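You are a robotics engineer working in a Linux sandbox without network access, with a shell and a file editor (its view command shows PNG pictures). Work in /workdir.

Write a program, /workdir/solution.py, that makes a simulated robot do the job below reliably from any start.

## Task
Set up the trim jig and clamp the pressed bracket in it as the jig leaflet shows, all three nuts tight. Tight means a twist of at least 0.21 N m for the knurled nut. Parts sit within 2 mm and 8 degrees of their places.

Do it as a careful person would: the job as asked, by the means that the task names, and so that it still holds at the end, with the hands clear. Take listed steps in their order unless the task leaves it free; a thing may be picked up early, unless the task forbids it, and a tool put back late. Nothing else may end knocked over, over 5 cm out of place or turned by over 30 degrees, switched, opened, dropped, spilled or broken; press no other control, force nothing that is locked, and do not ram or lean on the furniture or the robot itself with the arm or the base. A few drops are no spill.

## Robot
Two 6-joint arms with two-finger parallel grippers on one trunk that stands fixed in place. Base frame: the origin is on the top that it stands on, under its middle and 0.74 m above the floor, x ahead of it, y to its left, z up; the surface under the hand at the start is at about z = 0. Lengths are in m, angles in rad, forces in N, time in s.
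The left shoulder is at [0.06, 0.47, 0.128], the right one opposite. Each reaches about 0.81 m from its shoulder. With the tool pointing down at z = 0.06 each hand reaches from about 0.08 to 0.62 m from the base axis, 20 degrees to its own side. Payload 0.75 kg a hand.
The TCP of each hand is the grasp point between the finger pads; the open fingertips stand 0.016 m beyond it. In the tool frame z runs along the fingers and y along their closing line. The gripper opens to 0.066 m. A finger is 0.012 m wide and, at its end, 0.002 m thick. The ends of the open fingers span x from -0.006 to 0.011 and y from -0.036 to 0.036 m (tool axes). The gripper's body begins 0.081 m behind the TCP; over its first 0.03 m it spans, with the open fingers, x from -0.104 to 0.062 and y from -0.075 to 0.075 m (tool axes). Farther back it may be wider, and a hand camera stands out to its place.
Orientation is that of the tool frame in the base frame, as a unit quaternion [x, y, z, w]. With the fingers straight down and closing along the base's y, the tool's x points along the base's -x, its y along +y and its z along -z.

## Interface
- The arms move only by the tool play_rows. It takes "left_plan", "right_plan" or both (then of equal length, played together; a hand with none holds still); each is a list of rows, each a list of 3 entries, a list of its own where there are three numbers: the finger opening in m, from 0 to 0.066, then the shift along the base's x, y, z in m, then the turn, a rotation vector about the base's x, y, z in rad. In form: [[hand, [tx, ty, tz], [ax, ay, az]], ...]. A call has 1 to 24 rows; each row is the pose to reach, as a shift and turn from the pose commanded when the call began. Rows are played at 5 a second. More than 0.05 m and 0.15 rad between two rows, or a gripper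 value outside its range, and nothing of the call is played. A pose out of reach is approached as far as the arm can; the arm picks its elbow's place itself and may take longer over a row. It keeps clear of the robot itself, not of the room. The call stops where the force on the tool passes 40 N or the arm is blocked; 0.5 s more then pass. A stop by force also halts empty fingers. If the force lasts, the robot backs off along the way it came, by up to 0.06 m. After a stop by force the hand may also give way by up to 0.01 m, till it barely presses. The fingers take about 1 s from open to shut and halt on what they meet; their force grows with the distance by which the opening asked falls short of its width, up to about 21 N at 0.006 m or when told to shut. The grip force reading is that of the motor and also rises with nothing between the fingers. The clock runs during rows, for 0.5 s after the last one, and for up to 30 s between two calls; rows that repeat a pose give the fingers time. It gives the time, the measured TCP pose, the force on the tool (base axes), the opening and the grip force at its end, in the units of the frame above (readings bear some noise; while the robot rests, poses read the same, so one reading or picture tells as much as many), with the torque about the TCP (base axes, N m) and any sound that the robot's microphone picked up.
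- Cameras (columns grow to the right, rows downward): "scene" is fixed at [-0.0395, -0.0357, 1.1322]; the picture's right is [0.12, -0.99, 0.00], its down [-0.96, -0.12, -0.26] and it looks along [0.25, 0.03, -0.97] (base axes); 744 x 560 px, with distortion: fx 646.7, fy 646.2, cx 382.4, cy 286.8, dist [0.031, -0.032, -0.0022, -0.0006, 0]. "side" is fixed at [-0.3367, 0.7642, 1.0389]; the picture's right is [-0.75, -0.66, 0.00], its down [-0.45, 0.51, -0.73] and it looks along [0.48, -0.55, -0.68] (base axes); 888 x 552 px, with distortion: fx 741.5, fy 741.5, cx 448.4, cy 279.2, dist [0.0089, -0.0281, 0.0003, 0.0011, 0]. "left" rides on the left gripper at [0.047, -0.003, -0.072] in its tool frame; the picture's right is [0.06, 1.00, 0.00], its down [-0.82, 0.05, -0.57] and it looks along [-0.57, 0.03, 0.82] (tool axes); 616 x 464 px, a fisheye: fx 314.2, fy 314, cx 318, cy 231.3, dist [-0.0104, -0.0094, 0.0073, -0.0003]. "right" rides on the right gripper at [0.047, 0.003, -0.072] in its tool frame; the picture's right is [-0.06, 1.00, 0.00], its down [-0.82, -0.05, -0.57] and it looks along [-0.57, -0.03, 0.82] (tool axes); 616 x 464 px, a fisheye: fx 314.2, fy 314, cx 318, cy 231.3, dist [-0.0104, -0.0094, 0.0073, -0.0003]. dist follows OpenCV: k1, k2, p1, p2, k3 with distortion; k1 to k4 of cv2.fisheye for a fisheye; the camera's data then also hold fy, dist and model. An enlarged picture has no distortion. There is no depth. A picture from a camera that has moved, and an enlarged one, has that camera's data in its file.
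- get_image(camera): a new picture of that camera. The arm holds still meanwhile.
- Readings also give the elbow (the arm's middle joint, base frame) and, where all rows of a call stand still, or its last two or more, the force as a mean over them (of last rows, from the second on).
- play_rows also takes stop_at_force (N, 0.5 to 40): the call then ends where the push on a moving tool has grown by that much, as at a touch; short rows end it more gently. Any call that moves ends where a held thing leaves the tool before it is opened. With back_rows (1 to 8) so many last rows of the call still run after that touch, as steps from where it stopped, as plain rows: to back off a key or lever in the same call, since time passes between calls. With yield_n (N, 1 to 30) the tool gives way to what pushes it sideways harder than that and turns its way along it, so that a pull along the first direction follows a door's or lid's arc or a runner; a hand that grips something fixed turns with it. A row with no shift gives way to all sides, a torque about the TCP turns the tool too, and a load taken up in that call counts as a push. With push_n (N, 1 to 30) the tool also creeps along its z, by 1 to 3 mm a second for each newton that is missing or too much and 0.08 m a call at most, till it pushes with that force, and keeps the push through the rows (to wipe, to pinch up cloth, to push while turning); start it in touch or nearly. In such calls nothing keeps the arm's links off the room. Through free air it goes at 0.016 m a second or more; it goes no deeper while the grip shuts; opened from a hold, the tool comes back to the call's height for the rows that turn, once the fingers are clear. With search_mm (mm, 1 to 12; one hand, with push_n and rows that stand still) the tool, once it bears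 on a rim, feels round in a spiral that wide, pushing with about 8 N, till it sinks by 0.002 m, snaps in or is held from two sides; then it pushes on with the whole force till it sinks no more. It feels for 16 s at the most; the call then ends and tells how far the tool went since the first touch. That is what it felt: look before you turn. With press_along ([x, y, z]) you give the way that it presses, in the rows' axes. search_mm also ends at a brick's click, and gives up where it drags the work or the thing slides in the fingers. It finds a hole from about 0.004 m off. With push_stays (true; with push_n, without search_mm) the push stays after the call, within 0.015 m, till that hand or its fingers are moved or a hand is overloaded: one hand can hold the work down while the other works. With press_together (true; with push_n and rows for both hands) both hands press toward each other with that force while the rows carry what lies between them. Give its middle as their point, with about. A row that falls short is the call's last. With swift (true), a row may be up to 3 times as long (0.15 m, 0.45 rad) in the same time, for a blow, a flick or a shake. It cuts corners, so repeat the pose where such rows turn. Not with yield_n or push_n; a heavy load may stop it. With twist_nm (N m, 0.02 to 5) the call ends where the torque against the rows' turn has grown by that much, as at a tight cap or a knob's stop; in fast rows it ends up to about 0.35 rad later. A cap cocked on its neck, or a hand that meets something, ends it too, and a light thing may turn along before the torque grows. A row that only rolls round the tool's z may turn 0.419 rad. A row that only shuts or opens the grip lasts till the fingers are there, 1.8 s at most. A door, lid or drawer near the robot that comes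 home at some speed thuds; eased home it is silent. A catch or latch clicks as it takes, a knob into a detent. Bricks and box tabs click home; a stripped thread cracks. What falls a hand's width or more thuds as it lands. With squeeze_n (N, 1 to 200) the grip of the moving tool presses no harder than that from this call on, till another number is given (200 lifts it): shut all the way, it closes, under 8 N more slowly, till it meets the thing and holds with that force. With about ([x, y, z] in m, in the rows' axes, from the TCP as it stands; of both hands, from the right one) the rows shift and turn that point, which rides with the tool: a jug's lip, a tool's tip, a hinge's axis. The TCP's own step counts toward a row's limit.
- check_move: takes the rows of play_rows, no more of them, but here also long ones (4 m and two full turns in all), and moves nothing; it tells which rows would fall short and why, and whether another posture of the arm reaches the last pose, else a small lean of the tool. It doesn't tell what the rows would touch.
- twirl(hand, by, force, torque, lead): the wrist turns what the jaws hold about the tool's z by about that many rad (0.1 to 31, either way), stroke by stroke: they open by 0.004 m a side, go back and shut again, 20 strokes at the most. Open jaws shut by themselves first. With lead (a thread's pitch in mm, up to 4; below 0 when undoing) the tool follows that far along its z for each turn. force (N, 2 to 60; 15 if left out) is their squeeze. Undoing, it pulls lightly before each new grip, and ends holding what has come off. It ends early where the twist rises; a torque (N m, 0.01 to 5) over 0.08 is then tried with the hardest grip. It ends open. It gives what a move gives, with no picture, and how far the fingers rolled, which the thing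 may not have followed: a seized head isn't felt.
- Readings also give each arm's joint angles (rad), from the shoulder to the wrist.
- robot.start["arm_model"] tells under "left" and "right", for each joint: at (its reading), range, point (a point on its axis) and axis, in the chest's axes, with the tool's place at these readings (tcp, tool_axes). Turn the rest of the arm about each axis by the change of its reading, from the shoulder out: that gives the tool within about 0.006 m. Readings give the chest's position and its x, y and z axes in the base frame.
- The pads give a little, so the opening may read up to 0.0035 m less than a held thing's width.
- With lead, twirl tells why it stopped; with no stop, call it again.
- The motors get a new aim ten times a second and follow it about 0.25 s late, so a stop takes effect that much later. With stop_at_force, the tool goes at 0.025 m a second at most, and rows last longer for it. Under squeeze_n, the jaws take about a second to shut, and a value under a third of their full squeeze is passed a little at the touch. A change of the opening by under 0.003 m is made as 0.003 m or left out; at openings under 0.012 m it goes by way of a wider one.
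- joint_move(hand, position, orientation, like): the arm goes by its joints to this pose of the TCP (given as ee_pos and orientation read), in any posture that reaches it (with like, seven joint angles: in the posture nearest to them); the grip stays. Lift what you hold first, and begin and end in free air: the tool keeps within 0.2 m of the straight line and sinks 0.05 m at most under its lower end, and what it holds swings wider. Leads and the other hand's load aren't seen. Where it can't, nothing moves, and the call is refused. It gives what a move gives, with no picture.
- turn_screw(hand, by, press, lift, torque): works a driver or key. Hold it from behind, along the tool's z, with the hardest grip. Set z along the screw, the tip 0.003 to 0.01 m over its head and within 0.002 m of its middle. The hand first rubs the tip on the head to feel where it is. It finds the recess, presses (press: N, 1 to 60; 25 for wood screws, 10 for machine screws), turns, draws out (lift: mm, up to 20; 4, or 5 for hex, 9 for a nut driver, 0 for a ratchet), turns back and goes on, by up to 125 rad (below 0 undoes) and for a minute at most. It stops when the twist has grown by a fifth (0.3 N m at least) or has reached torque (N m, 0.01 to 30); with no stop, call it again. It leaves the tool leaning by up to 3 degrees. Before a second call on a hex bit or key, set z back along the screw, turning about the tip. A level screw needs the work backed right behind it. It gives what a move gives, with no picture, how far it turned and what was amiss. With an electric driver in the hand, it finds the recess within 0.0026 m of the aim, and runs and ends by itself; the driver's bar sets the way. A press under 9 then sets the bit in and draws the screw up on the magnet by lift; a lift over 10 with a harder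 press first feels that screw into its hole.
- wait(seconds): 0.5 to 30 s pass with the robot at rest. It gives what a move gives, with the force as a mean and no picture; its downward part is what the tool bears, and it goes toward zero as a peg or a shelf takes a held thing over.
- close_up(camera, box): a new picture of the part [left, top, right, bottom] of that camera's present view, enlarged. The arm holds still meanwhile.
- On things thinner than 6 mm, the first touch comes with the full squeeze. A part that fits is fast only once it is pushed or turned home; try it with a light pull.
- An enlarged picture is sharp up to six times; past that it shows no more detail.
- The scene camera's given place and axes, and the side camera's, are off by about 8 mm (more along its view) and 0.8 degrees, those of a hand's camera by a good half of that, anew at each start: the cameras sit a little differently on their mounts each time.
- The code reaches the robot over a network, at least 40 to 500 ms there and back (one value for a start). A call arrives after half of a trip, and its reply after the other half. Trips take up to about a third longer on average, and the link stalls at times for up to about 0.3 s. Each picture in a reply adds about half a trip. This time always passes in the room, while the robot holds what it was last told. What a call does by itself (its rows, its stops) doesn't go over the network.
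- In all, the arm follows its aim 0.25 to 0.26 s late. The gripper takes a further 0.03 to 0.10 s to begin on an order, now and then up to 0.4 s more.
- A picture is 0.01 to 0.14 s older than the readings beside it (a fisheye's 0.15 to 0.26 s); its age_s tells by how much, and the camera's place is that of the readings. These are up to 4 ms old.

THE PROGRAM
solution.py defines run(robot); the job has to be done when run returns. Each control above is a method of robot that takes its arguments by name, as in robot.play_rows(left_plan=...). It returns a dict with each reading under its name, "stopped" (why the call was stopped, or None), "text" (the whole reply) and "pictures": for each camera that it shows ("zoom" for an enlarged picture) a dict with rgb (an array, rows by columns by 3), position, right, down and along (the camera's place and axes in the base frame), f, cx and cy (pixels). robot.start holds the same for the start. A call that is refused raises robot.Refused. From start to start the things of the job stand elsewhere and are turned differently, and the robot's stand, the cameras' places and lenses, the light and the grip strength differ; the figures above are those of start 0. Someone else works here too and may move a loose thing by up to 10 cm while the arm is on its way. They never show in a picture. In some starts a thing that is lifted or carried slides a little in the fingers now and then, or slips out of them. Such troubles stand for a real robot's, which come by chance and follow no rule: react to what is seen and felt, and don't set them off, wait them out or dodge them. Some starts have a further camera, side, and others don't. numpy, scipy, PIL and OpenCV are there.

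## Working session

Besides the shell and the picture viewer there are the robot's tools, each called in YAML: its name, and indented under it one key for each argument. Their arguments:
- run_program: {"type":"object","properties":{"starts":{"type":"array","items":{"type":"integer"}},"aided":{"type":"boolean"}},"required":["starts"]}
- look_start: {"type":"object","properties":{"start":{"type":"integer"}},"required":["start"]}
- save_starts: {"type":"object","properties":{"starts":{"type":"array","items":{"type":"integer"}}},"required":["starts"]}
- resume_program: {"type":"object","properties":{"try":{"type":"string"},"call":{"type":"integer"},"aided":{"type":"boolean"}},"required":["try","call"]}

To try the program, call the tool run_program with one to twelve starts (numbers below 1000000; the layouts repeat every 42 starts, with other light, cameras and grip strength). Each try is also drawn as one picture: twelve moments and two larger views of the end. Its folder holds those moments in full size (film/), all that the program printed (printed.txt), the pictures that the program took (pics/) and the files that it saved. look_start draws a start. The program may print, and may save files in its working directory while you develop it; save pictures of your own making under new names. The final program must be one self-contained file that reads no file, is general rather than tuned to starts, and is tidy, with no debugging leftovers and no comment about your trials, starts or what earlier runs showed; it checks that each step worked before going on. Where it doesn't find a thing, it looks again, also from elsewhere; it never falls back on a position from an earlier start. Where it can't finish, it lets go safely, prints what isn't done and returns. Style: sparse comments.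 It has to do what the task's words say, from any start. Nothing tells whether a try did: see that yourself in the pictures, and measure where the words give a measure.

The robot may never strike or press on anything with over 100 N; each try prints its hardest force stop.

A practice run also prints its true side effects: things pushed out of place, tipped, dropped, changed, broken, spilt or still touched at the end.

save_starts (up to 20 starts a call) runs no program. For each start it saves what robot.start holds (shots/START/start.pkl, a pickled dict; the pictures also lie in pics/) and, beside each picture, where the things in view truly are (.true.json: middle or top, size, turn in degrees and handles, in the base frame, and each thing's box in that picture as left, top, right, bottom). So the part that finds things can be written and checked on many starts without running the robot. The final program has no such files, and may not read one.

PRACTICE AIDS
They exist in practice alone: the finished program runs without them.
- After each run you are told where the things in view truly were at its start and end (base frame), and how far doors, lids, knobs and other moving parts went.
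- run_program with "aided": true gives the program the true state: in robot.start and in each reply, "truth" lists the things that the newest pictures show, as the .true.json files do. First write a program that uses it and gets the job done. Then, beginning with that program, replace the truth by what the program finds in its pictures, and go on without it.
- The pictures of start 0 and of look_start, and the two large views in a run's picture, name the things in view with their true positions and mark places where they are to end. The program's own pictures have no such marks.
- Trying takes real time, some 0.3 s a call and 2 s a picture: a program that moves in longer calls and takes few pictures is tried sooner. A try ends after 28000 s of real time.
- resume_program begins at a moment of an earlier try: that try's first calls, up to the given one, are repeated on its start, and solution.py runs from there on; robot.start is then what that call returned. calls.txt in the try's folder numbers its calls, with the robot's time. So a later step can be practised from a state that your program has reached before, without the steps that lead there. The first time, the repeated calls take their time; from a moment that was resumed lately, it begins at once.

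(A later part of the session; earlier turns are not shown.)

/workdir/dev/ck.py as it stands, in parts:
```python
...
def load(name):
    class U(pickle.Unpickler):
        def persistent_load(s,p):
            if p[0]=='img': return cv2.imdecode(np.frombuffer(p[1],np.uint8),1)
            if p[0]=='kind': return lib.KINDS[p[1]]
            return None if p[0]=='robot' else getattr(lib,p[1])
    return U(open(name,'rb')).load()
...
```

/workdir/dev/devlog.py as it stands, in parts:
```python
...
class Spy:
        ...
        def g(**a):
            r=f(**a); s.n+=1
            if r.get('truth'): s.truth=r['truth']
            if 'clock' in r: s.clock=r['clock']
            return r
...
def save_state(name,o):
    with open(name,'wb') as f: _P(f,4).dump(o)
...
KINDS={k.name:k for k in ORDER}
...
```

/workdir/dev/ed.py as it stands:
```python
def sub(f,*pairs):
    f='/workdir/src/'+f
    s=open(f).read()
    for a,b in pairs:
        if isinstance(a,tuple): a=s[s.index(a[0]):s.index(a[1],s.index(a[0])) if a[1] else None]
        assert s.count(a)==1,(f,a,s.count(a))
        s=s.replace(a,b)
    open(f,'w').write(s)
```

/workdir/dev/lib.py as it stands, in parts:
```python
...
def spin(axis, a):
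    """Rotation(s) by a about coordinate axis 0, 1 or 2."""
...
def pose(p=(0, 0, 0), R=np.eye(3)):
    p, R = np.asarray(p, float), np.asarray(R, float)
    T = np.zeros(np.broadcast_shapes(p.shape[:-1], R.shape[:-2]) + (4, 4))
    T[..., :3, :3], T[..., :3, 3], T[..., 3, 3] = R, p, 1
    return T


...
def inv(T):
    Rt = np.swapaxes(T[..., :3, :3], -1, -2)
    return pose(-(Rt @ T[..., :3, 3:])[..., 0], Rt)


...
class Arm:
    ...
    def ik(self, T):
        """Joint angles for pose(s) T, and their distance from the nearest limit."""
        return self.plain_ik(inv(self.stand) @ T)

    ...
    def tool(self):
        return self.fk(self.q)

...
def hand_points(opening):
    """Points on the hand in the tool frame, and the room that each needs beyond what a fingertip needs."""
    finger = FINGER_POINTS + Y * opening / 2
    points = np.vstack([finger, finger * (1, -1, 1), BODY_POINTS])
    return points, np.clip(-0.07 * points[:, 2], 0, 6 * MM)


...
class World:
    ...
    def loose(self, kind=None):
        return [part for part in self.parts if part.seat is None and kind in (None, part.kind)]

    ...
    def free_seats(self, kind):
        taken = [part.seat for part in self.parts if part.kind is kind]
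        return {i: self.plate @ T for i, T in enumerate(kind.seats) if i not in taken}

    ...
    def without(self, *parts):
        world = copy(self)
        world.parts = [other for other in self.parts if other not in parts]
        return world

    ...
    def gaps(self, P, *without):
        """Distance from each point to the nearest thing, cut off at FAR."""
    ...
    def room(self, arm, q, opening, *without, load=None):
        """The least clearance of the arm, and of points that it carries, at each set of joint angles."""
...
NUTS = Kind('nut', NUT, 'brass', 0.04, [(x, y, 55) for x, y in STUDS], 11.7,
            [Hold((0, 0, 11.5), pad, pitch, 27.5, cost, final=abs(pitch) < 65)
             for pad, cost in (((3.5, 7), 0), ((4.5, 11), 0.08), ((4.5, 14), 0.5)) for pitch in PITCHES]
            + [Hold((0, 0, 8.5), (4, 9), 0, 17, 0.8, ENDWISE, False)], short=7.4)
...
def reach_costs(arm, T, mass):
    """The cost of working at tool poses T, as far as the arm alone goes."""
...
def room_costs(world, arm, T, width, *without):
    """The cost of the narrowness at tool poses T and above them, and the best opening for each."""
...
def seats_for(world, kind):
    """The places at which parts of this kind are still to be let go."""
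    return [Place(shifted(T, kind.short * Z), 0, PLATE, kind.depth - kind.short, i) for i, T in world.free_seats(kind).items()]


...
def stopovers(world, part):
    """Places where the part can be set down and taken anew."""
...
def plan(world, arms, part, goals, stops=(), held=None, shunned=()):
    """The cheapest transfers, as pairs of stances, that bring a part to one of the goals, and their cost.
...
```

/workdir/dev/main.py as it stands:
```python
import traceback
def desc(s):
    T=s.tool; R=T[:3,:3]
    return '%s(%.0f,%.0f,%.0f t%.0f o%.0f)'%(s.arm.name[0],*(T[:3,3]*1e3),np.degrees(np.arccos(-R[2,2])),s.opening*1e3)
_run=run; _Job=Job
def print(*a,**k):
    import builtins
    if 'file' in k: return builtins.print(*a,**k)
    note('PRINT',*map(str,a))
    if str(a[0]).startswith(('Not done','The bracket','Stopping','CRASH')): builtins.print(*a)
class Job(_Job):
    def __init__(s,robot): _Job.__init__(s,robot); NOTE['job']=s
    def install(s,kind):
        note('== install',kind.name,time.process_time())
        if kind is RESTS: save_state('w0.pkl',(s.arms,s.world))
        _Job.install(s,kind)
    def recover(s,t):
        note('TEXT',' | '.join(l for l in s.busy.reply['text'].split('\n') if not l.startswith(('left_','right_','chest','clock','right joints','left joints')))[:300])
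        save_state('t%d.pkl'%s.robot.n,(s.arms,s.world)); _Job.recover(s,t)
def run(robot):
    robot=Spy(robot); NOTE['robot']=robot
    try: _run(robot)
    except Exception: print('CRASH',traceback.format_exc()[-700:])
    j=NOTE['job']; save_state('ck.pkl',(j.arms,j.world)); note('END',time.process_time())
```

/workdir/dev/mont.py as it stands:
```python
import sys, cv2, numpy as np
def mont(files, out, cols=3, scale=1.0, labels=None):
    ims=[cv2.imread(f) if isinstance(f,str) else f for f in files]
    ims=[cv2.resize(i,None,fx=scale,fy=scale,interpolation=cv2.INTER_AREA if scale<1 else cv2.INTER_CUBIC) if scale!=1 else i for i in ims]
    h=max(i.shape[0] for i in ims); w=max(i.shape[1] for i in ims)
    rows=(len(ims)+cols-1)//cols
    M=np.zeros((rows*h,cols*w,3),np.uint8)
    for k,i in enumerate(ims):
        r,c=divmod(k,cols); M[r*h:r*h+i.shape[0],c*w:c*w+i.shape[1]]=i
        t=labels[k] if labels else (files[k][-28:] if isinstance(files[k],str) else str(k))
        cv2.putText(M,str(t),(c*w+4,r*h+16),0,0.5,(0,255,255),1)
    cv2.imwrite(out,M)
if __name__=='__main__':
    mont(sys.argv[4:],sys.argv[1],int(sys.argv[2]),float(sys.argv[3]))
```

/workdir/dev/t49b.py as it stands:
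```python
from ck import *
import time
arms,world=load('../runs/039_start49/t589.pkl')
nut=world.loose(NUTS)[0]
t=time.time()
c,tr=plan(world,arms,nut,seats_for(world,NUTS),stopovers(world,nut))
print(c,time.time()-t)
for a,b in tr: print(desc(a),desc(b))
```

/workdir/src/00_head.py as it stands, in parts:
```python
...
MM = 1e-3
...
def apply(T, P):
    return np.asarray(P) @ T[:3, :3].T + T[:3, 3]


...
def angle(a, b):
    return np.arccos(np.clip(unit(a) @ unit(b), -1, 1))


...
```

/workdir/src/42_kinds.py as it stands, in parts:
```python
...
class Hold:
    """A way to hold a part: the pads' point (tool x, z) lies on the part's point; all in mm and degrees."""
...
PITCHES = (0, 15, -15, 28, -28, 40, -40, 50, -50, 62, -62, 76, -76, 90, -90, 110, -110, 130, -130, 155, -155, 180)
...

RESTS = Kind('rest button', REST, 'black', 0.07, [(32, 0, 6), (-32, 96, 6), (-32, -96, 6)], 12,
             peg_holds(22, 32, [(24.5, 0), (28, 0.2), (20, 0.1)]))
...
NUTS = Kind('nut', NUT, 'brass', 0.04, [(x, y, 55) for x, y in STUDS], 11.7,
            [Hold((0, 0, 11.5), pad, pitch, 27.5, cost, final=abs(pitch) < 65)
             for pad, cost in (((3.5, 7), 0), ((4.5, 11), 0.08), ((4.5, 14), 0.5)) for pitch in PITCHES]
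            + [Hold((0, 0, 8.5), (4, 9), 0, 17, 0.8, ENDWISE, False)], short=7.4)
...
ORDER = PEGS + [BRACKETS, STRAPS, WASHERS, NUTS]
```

```bash
cd /workdir/dev; cat > t49.py <<'E'
from ck import *
arms,world=load('../runs/039_start49/t589.pkl')
nut=world.loose(NUTS)[0]
arm=arms[1]
for h in NUTS.holds:
    T=nut.T@NUTS.symmetries@h.G
    c=reach_costs(arm,T,0.04); ok=np.isfinite(c)
    if ok.any():
        q=arm.ik(T[ok])[0]
        r=world.room(arm,q,h.width+7*MM,nut); k=r.argmax()
        n,o=room_costs(world,arm,T[ok],h.width,nut)
        P,need=hand_points(h.width+7*MM); g=world.gaps(apply(T[ok][k],P),nut)-need
        print(arm.name,np.degrees(angle(h.G[:3,2],-Z)).round(), ok.sum(), (c[ok]+n).min(), r.max()/MM, P[g.argmin()]/MM, apply(T[ok][k],P[g.argmin()])/MM)
E
python3 t49.py; cat ../src/00_head.py | sed -n 1,200p | grep -n "FINGER" ; grep -n "FINGER =" -A8 ../src/*.py
```

```text
right 130.0 12 inf -23.207281895650155 [-110.  -26.  -93.] [348.19 -18.37 -17.21]
right 130.0 13 inf -7.96251533607094 [  7.2 -75.  -78. ] [ 539.71 -183.17   57.26]
right 155.0 15 inf -7.085724266748756 [-8.5 22.5 -5. ] [ 437.25 -113.11   11.26]
right 155.0 17 inf -5.2911240267919935 [ 36.  75. -78.] [382.15 -60.15  68.76]
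right 180.0 22 inf -3.539998570300181 [ 0.   17.25 16.  ] [ 456.87 -131.43   -3.54]
right 130.0 12 inf -21.402175900022968 [-110.  -26.  -93.] [374.72  11.09 -15.4 ]
right 130.0 13 inf -7.119318904886823 [14.25 27.13 -5.  ] [ 437.59 -134.2     8.28]
right 155.0 15 inf -4.093372760456677 [ -1.02 -24.42   1.  ] [ 440.29 -124.91   12.19]
right 155.0 16 inf -2.509602029685674 [14.25 17.88 -5.  ] [ 442.27 -107.99   15.84]
right 180.0 22 inf 0.460001429699701 [ 0.   17.25 16.  ] [ 455.9  -131.17    0.46]
right 130.0 12 inf -19.473813070963427 [-110.  -26.  -93.] [309.15 -89.67 -13.47]
right 130.0 13 inf -7.1118274117117695 [14.25 27.13 -5.  ] [ 437.59 -136.5    10.2 ]
right 155.0 15 inf -4.075644943161133 [ -5.62 -24.42   1.  ] [ 440.29 -130.34   12.96]
right 155.0 16 inf -1.7602977580457153 [ 36.  75. -78.] [380.17 -60.68  75.53]
right 180.0 22 0.317651239560524 3.4600014296997452 [ 0.   17.25 16.  ] [ 464.83 -133.5     3.46]
../src/25_fit.py:3:FINGER = np.array([(-85, -30, 33, 6, 28), (-45, -25, 29, 6, 28), (-20, -16, 18, 2.5, 17),
../src/25_fit.py-4-                   (0, -6, 13, 0, 7.5), (16, 0, 9.5, 0, 2.2)]) * MM
../src/25_fit.py-5-
../src/25_fit.py-6-
../src/25_fit.py-7-def in_fingers(P, width, margin):
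../src/25_fit.py-8-    """Whether points in the tool frame lie in a finger. FINGER rows: z, x from, x to, inner and outer face."""
../src/25_fit.py-9-    x0, x1, y0, y1 = (np.interp(P[..., 2], FINGER[:, 0], column) for column in FINGER.T[1:])
../src/25_fit.py-10-    y = np.abs(P[..., 1]) - width / 2
../src/25_fit.py-11-    return ((P[..., 0] > x0 - margin) & (P[..., 0] < x1 + margin) & (y > y0 - margin / 3) & (y < y1 + margin)
```

```bash
cd /workdir/dev; cat > e1.py <<'E'
from ed import sub
sub('42_kinds.py',
("""[Hold((0, 0, 11.5), pad, pitch, 27.5, cost, final=abs(pitch) < 65)
             for pad, cost in (((3.5, 7), 0), ((4.5, 11), 0.08), ((4.5, 14), 0.5)) for pitch in PITCHES]""",
"""[Hold((0, 0, 11.5 if abs(pitch) < 120 else 8.5), pad, pitch, 27.5, cost, final=abs(pitch) < 65)
             for pad, cost in (((3.5, 7), 0), ((4.5, 11), 0.08)) for pitch in PITCHES]"""))
E
python3 e1.py; cd ..; python3 dev/build.py dev/devlog.py dev/main.py; cd dev; python3 t49b.py
cat > mc.py <<'E'
# random drops: is there a plan?
from ck import *
import sys,time
name=sys.argv[1]; seed=int(sys.argv[2]); N=int(sys.argv[3])
kind=KINDS[name.replace('_',' ')]
rng=np.random.default_rng(seed)
runs=sorted(glob.glob('../runs/039_*/w0.pkl'))
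def staged(f):
    arms,W=load(f)
    for k in ORDER[:ORDER.index(kind)]:
        for p in W.loose(k):
            i,T=next(iter(W.free_seats(k).items())); p.seat,p.T=i,T
    ps=W.loose(kind); n=rng.integers(len(ps))
    for p in ps[:n]:
        seats=list(W.free_seats(kind).items()); i,T=seats[rng.integers(len(seats))]; p.seat,p.T=i,T
    return arms,W,ps[n]
TILTS={'nut':[0,180,90,52],'rest button':[90,90,180],'washer':[0],'strap':[0]}
def drop(W,part):
    goal=list(W.free_seats(kind).values())[0][:3,3]
    O=W.without(part)
    while True:
        f=0 if rng.random()<0.6 else rng.random()
        p=part.middle*(1-f)+goal*f+rng.normal(0,0.025,3)
        tilt=rng.choice(TILTS.get(kind.name,[90]))
        R=spin(2,rng.uniform(0,6.28))@spin(1,np.radians(tilt))
        for z in (0,0.004,0.018,0.019):
            T=pose(p*(1,1,0)-R@kind.centre,R); T[2,3]+=z-apply(T,kind.skin)[:,2].min()+0.0002
            g=O.gaps(apply(T,kind.skin))
            low=apply(T,kind.centre)*(1,1,0)+(z-0.001)*Z
            if g.min()>-0.0003 and O.gaps(low[None])[0]<0: return T,tilt,z
bad=0
for i in range(N):
    f=runs[rng.integers(len(runs))]
    arms,W,part=staged(f); part.T,tilt,z=drop(W,part)
    goals=seats_for(W,kind); t=time.time()
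    c,tr=plan(W,arms,part,goals)
    if c>2.3: c,tr=plan(W,arms,part,goals,stopovers(W,part))
    rel=apply(inv(W.plate),part.middle)/MM
    if c>6:
        near=min([np.linalg.norm(o.middle-part.middle) for o in W.loose() if o is not part]+[1])
        print(i,f[12:-7],'tilt',tilt,'z',z,'rel',rel.round(),'axis',part.T[:3,2].round(1),'cost',round(c,1),'loose at',round(near/MM),'%.0fs'%(time.time()-t),flush=True); bad+=c==np.inf
        if c==np.inf: save_state('/tmp/bad_%s_%d_%d.pkl'%(name,seed,i),(arms,W,part))
print(name,'no plan',bad,'of',N)
E
(python3 mc.py nut 1 40 > /tmp/a.txt & python3 mc.py heel_post 1 40 > /tmp/b.txt; wait); cat /tmp/a.txt /tmp/b.txt
```

```text
2179 lines
6.6412383544189755 3.6301114559173584
5 start56 tilt 90 z 0.018 rel [ -22. -130.   32.] axis [ 1.  -0.2  0. ] cost inf loose at 332 1s
heel_post no plan 0 of 40Traceback (most recent call last):
  File "/workdir/dev/t49b.py", line 8, in <module>
    for a,b in tr: print(desc(a),desc(b))
                         ^^^^
NameError: name 'desc' is not defined. Did you mean: 'disc'?
Traceback (most recent call last):
  File "/workdir/dev/mc.py", line 42, in <module>
    if c==np.inf: save_state('/tmp/bad_%s_%d_%d.pkl'%(name,seed,i),(arms,W,part))
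                  ^^^^^^^^^^
NameError: name 'save_state' is not defined
```

```bash
cd /workdir/dev; cat main.py; cat >> ck.py <<'E'
def save_state(name,o):
    class P(pickle.Pickler):
        def persistent_id(s,o):
            if type(o).__name__=="Kind" : return ("kind",o.name)
            if isinstance(o,Shape): return ("cls",[k for k,x in vars(lib).items() if x is o][0])
    with open(name,'wb') as f: P(f,4).dump(o)
def desc(s): 
    return '%s(%.0f,%.0f,%.0f t%.0f o%.0f)'%(s.arm.name[0],*s.tool[:3,3]/MM,np.degrees(angle(s.tool[:3,2],-Z)),s.opening/MM)
E
python3 t49b.py; (python3 mc.py nut 1 100 > /tmp/a.txt & (python3 mc.py rest_button 1 50; python3 mc.py washer 1 50; python3 mc.py strap 1 50; python3 mc.py guide_post 1 50 )> /tmp/b.txt; wait); cat /tmp/a.txt /tmp/b.txt
```

```text
import traceback
def desc(s):
    T=s.tool; R=T[:3,:3]
    return '%s(%.0f,%.0f,%.0f t%.0f o%.0f)'%(s.arm.name[0],*(T[:3,3]*1e3),np.degrees(np.arccos(-R[2,2])),s.opening*1e3)
_run=run; _Job=Job
def print(*a,**k):
    import builtins
    if 'file' in k: return builtins.print(*a,**k)
    note('PRINT',*map(str,a))
    if str(a[0]).startswith(('Not done','The bracket','Stopping','CRASH')): builtins.print(*a)
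class Job(_Job):
    def __init__(s,robot): _Job.__init__(s,robot); NOTE['job']=s
    def install(s,kind):
        note('== install',kind.name,time.process_time())
        if kind is RESTS: save_state('w0.pkl',(s.arms,s.world))
        _Job.install(s,kind)
    def recover(s,t):
        note('TEXT',' | '.join(l for l in s.busy.reply['text'].split('\n') if not l.startswith(('left_','right_','chest','clock','right joints','left joints')))[:300])
        save_state('t%d.pkl'%s.robot.n,(s.arms,s.world)); _Job.recover(s,t)
def run(robot):
    robot=Spy(robot); NOTE['robot']=robot
    try: _run(robot)
    except Exception: print('CRASH',traceback.format_exc()[-700:])
    j=NOTE['job']; save_state('ck.pkl',(j.arms,j.world)); note('END',time.process_time())
6.6412383544189755 4.341206312179565
r(460,-116,19 t0 o42) r(134,12,20 t0 o42)
l(131,15,19 t50 o42) l(191,211,20 t40 o42)
l(208,228,20 t40 o42) l(260,45,84 t50 o42)
Still running in the background as job /tmp/bash_jobs.1000/cd0b5722bd6c (pid 32405).
```

```bash
cat /tmp/a.txt /tmp/b.txt | cut -c1-140; cat /workdir/src/25_fit.py
```

```text
5 start56 tilt 90 z 0.018 rel [ -22. -130.   32.] axis [ 1.  -0.2  0. ] cost inf loose at 332 1s
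17 start111 tilt 90 z 0 rel [127. -62.  14.] axis [0.6 0.8 0. ] cost inf loose at 347 1s
32 start111 tilt 180 z 0 rel [161. -56.   9.] axis [-0.  0. -1.] cost 7.9 loose at 378 2s
38 start52 tilt 90 z 0 rel [ 132. -114.   14.] axis [-0.9  0.5  0. ] cost inf loose at 193 2s
43 start108 tilt 180 z 0.018 rel [ 24. -33.  27.] axis [ 0. -0. -1.] cost inf loose at 211 1s
58 start52 tilt 180 z 0.018 rel [ 59. -57.  27.] axis [-0. -0. -1.] cost 7.4 loose at 316 3s
63 start118 tilt 0 z 0.018 rel [ 8. 32. 27.] axis [0. 0. 1.] cost inf loose at 139 3s
65 start108 tilt 180 z 0 rel [ -52. -307.    9.] axis [-0. -0. -1.] cost inf loose at 1000 0s
71 start111 tilt 0 z 0.018 rel [ 52. -70.  27.] axis [0. 0. 1.] cost inf loose at 1000 4s
82 start52 tilt 180 z 0 rel [-154. -298.    9.] axis [ 0. -0. -1.] cost inf loose at 1000 0s
83 start108 tilt 52 z 0.018 rel [-81. -68.  31.] axis [0.6 0.5 0.6] cost inf loose at 131 2s
89 start75 tilt 180 z 0 rel [-133. -217.    9.] axis [ 0. -0. -1.] cost inf loose at 215 1s
nut no plan 10 of 100
16 start49 tilt 180 z 0 rel [218. 324.  16.] axis [-0.  0. -1.] cost inf loose at 33 2s
rest_button no plan 1 of 50
0 start118 tilt 0 z 0 rel [ -55. -227.    2.] axis [0. 0. 1.] cost inf loose at 48 4s
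1 start75 tilt 0 z 0 rel [   1. -290.    2.] axis [0. 0. 1.] cost inf loose at 48 3s
2 start118 tilt 0 z 0 rel [  -8. -248.    2.] axis [0. 0. 1.] cost inf loose at 48 4s
3 start49 tilt 0 z 0 rel [  56. -179.    2.] axis [0. 0. 1.] cost inf loose at 49 4s
4 start111 tilt 0 z 0 rel [   3. -182.    2.] axis [0. 0. 1.] cost inf loose at 18 0s
5 start111 tilt 0 z 0 rel [ -13. -266.    2.] axis [0. 0. 1.] cost inf loose at 80 4s
6 start56 tilt 0 z 0 rel [  -5. -210.    2.] axis [0. 0. 1.] cost inf loose at 29 3s
7 start106 tilt 0 z 0 rel [ -43. -262.    2.] axis [0. 0. 1.] cost inf loose at 38 2s
8 start49 tilt 0 z 0 rel [  14. -308.    2.] axis [0. 0. 1.] cost inf loose at 72 2s
9 start118 tilt 0 z 0.018 rel [  4. -51.  20.] axis [0. 0. 1.] cost inf loose at 147 3s
10 start56 tilt 0 z 0 rel [  37. -263.    2.] axis [0. 0. 1.] cost inf loose at 45 2s
12 start52 tilt 0 z 0 rel [ -62. -204.    2.] axis [0. 0. 1.] cost inf loose at 125 2s
13 start108 tilt 0 z 0 rel [  21. -296.    2.] axis [0. 0. 1.] cost inf loose at 53 2s
14 start106 tilt 0 z 0 rel [   3. -196.    2.] axis [0. 0. 1.] cost inf loose at 153 3s
15 start75 tilt 0 z 0 rel [  11. -202.    2.] axis [0. 0. 1.] cost inf loose at 18 0s
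16 start108 tilt 0 z 0 rel [  -4. -304.    2.] axis [0. 0. 1.] cost inf loose at 30 2s
17 start52 tilt 0 z 0.018 rel [-33. -69.  20.] axis [0. 0. 1.] cost inf loose at 153 4s
18 start49 tilt 0 z 0 rel [ -14. -297.    2.] axis [0. 0. 1.] cost inf loose at 65 2s
19 start108 tilt 0 z 0.018 rel [-48. -45.  20.] axis [0. 0. 1.] cost inf loose at 93 3s
20 start56 tilt 0 z 0 rel [  10. -301.    2.] axis [0. 0. 1.] cost inf loose at 50 3s
21 start118 tilt 0 z 0 rel [ -44. -183.    2.] axis [0. 0. 1.] cost inf loose at 134 3s
22 start49 tilt 0 z 0.018 rel [-14. -18.  20.] axis [0. 0. 1.] cost inf loose at 148 4s
23 start52 tilt 0 z 0.018 rel [ 16. -55.  20.] axis [0. 0. 1.] cost inf loose at 141 4s
24 start108 tilt 0 z 0 rel [  16. -208.    2.] axis [0. 0. 1.] cost inf loose at 95 3s
25 start106 tilt 0 z 0.018 rel [ -42. -121.   20.] axis [0. 0. 1.] cost inf loose at 140 3s
26 start75 tilt 0 z 0 rel [  23. -197.    2.] axis [0. 0. 1.] cost inf loose at 25 0s
27 start56 tilt 0 z 0 rel [  46. -204.    2.] axis [0. 0. 1.] cost inf loose at 44 3s
29 start56 tilt 0 z 0.018 rel [-42. -53.  20.] axis [0. 0. 1.] cost inf loose at 183 3s
30 start49 tilt 0 z 0 rel [   4. -246.    2.] axis [0. 0. 1.] cost inf loose at 57 3s
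31 start52 tilt 0 z 0 rel [ -90. -229.    2.] axis [0. 0. 1.] cost inf loose at 88 2s
32 start111 tilt 0 z 0 rel [  17. -252.    2.] axis [0. 0. 1.] cost inf loose at 68 3s
33 start75 tilt 0 z 0 rel [ -42. -199.    2.] axis [0. 0. 1.] cost inf loose at 47 3s
34 start118 tilt 0 z 0 rel [ -22. -303.    2.] axis [0. 0. 1.] cost inf loose at 34 6s
35 start111 tilt 0 z 0 rel [ -14. -302.    2.] axis [0. 0. 1.] cost inf loose at 70 3s
36 start52 tilt 0 z 0 rel [-101. -315.    2.] axis [0. 0. 1.] cost inf loose at 55 4s
37 start75 tilt 0 z 0 rel [  16. -313.    2.] axis [0. 0. 1.] cost inf loose at 72 3s
38 start106 tilt 0 z 0 rel [ -36. -218.    2.] axis [0. 0. 1.] cost inf loose at 33 3s
39 start106 tilt 0 z 0.018 rel [ 40. -49.  20.] axis [0. 0. 1.] cost inf loose at 156 5s
40 start106 tilt 0 z 0 rel [ -12. -213.    2.] axis [0. 0. 1.] cost inf loose at 132 3s
41 start106 tilt 0 z 0 rel [ -21. -251.    2.] axis [0. 0. 1.] cost inf loose at 60 2s
42 start75 tilt 0 z 0 rel [   6. -221.    2.] axis [0. 0. 1.] cost inf loose at 27 0s
43 start49 tilt 0 z 0 rel [  -2. -287.    2.] axis [0. 0. 1.] cost inf loose at 52 2s
44 start106 tilt 0 z 0 rel [ -18. -301.    2.] axis [0. 0. 1.] cost inf loose at 57 2s
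45 start111 tilt 0 z 0 rel [ -25. -239.    2.] axis [0. 0. 1.] cost inf loose at 57 3s
46 start111 tilt 0 z 0 rel [   3. -216.    2.] axis [0. 0. 1.] cost inf loose at 127 2s
47 start118 tilt 0 z 0.018 rel [-60. -63.  20.] axis [0. 0. 1.] cost inf loose at 94 3s
48 start118 tilt 0 z 0 rel [  -1. -258.    2.] axis [0. 0. 1.] cost inf loose at 58 3s
49 start118 tilt 0 z 0 rel [  10. -266.    2.] axis [0. 0. 1.] cost inf loose at 40 3s
washer no plan 48 of 50
4 start108 tilt 0 z 0.004 rel [  36. -267.    9.] axis [0. 0. 1.] cost inf loose at 46 0s
11 start106 tilt 0 z 0.004 rel [  12. -277.    9.] axis [0. 0. 1.] cost inf loose at 30 1s
13 start49 tilt 0 z 0.004 rel [  33. -192.    9.] axis [0. 0. 1.] cost inf loose at 24 1s
15 start49 tilt 0 z 0.018 rel [-41.  20.  23.] axis [0. 0. 1.] cost inf loose at 152 2s
22 start111 tilt 0 z 0.018 rel [ 56. -54.  23.] axis [0. 0. 1.] cost inf loose at 84 1s
23 start118 tilt 0 z 0 rel [  50. -177.    5.] axis [0. 0. 1.] cost inf loose at 71 1s
24 start56 tilt 0 z 0.018 rel [ 55. -58.  23.] axis [0. 0. 1.] cost inf loose at 155 1s
28 start106 tilt 0 z 0.018 rel [-22.  50.  23.] axis [0. 0. 1.] cost inf loose at 118 2s
29 start106 tilt 0 z 0.018 rel [-47. -41.  23.] axis [0. 0. 1.] cost inf loose at 97 1s
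35 start52 tilt 0 z 0.018 rel [ -70. -135.   23.] axis [0. 0. 1.] cost inf loose at 82 1s
36 start108 tilt 0 z 0.018 rel [ 62. -12.  23.] axis [0. 0. 1.] cost inf loose at 183 1s
40 start75 tilt 0 z 0.018 rel [ 47. -63.  23.] axis [0. 0. 1.] cost inf loose at 143 2s
43 start108 tilt 0 z 0.018 rel [-37.  26.  23.] axis [0. 0. 1.] cost inf loose at 143 1s
44 start49 tilt 0 z 0.018 rel [ -8. -41.  23.] axis [0. 0. 1.] cost inf loose at 143 2s
46 start106 tilt 0 z 0.018 rel [ 15. -52.  23.] axis [0. 0. 1.] cost inf loose at 145 1s
strap no plan 15 of 50
14 start106 tilt 90 z 0 rel [ 87. 162.  11.] axis [1. 0. 0.] cost inf loose at 268 4s
guide_post no plan 1 of 50
# ---------------------------------------------------------------- fitting shapes to pictures

FINGER = np.array([(-85, -30, 33, 6, 28), (-45, -25, 29, 6, 28), (-20, -16, 18, 2.5, 17),
                   (0, -6, 13, 0, 7.5), (16, 0, 9.5, 0, 2.2)]) * MM


def in_fingers(P, width, margin):
    """Whether points in the tool frame lie in a finger. FINGER rows: z, x from, x to, inner and outer face."""
    x0, x1, y0, y1 = (np.interp(P[..., 2], FINGER[:, 0], column) for column in FINGER.T[1:])
    y = np.abs(P[..., 1]) - width / 2
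    return ((P[..., 0] > x0 - margin) & (P[..., 0] < x1 + margin) & (y > y0 - margin / 3) & (y < y1 + margin)
            & (P[..., 2] < FINGER[-1, 0] + margin))


def visible(view, P, things):
    """Whether the view sees the points past its own fingers and past the things (shape, pose)."""
    way = unit(view.eye - P)
    seen = view.inside(view.project(P), 4)
    if view.arm:
        out = np.minimum(np.arange(0.02, 0.125, 0.003), np.linalg.norm(view.eye - P, axis=1)[:, None])
        seen &= ~in_fingers(apply(inv(view.tool), view.eye - out[..., None] * way[:, None]), view.width, 1.5 * MM).any(1)
    steps = np.r_[0.7, 1.4, 2.2, 3.2, 4.5, np.arange(6, 30, 2.0), np.arange(30, 110, 4.0)] * MM
    for shape, T in things:
        d = apply(T, shape.middle) - P
        near = seen & (np.linalg.norm(np.cross(d, way), axis=1) < shape.radius) & ((d * way).sum(1) > -shape.radius)
        if near.any():
            rays = P[near, None] + steps[:, None] * way[near, None]
            seen[near] = shape.distance(apply(inv(T), rays), 0.0).min(1) > -0.12 * MM
    return seen


class Probes:
    """Short lines across a shape's edges in one view, with the edge strength found along each."""

    def __init__(self, view, shape, T, reach, others=()):
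        edges = shape.edges(apply(inv(T), view.eye))
        world = moved(T, edges)
        along = view.project(world[:, :3] + 0.5 * MM * world[:, 3:]) - view.project(world[:, :3])
        self.scale = view.f[0] / np.linalg.norm(world[:, :3] - view.eye, axis=1)
        keep = np.linalg.norm(along, axis=1) > 0.12 * MM * self.scale
        keep[keep] = visible(view, world[keep, :3], [(shape, T), *others])
        self.view, self.points, self.scale = view, edges[keep, :3], self.scale[keep]
        self.count = len(self.points)
        if not self.count:
            return
        along = unit(along[keep])
        self.uv, self.normal = view.project(world[keep, :3]), along[:, ::-1] * (1, -1)
        n = int(np.clip(reach * np.median(self.scale), 4, 60))
        self.offsets = np.arange(-n, n + 1.0)
        lines = self.uv[:, None] + np.arange(-n - 1, n + 2)[:, None] * self.normal[:, None]
        length = np.clip(0.3 * MM * self.scale, 0.7, 3)[:, None, None]
        colour = sum(sample(view.smooth(), lines + k * length * along[:, None]) for k in (-1, 0, 1)) / 3
        step = np.linalg.norm(colour[:, 2:] - colour[:, :-2], axis=2) * view.inside(lines[:, 1:-1])
        ridge = np.maximum(step - grey_opening(step, (1, 9)) - view.grain(), 0)
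        crest = step / np.maximum(grey_dilation(step, (1, 5)), 1e-6)
        self.strength = ridge / (ridge + 3 * view.grain()) * crest ** 4

    def across(self, T):
        return ((self.view.project(apply(T, self.points)) - self.uv) * self.normal).sum(1)

    def pull(self, T, blur):
        """Where the edges lie near the present ones, how sure that is, and the blur in pixels."""
        sigma = np.maximum(blur * self.scale, 0.8)
        gap = self.offsets - self.across(T)[:, None]
        chance = self.strength * np.exp(-0.5 * (gap / sigma[:, None]) ** 2)
        total = chance.sum(1)
        return (chance * gap).sum(1) / np.maximum(total, 1e-9), total / (total + 0.5), sigma

    def support(self, T):
        gap = np.abs(self.offsets - self.across(T)[:, None])
        return (self.strength * (gap < np.maximum(0.25 * MM * self.scale, 1.0)[:, None])).max(1)


def fit(shape, T, views, doubt, others=(), axes=np.eye(3), blur=None):
    """Refines a pose to the edges in the views, and tells the share of edges that it then finds.

    doubt holds the spread of the given pose: shifts along the axes and turns about them."""
    doubt = np.array(doubt, float)
    middle = apply(T, shape.middle)
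    blur = blur or max(doubt[:3].max(), 0.5 * MM)

    def posed(x):
        return pose(middle + axes @ x[:3], turn(axes @ x[3:])) @ pose(-middle) @ T

    x = np.zeros(6)
    for last in (False, False, False, True):
        probes = [p for p in (Probes(view, shape, posed(x), 2.5 * blur, others) for view in views) if p.count]
        if not probes:
            return T, 0.0
        slopes = [np.stack([p.across(posed(x + d)) for d in np.eye(6) * 1e-5], 1) / 1e-5 for p in probes]
        for _ in range(4):
            H, g = np.diag(doubt ** -2.0), -x / doubt ** 2
            for p, J in zip(probes, slopes):
                gap, sure, sigma = p.pull(posed(x), blur)
                weight = sure / sigma ** 2 / 4
                H, g = H + J.T @ (J * weight[:, None]), g + J.T @ (gap * weight)
            x = x + 1.3 * np.linalg.solve(H, g)
            blur = 0.15 * MM if last else max(blur * 0.8, 0.15 * MM)
    return posed(x), np.concatenate([p.support(posed(x)) for p in probes]).mean()


def support(shape, T, views, others=()):
    probes = [p for p in (Probes(view, shape, T, MM, others) for view in views) if p.count]
    return np.concatenate([p.support(T) for p in probes]).mean() if probes else 0.0
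```

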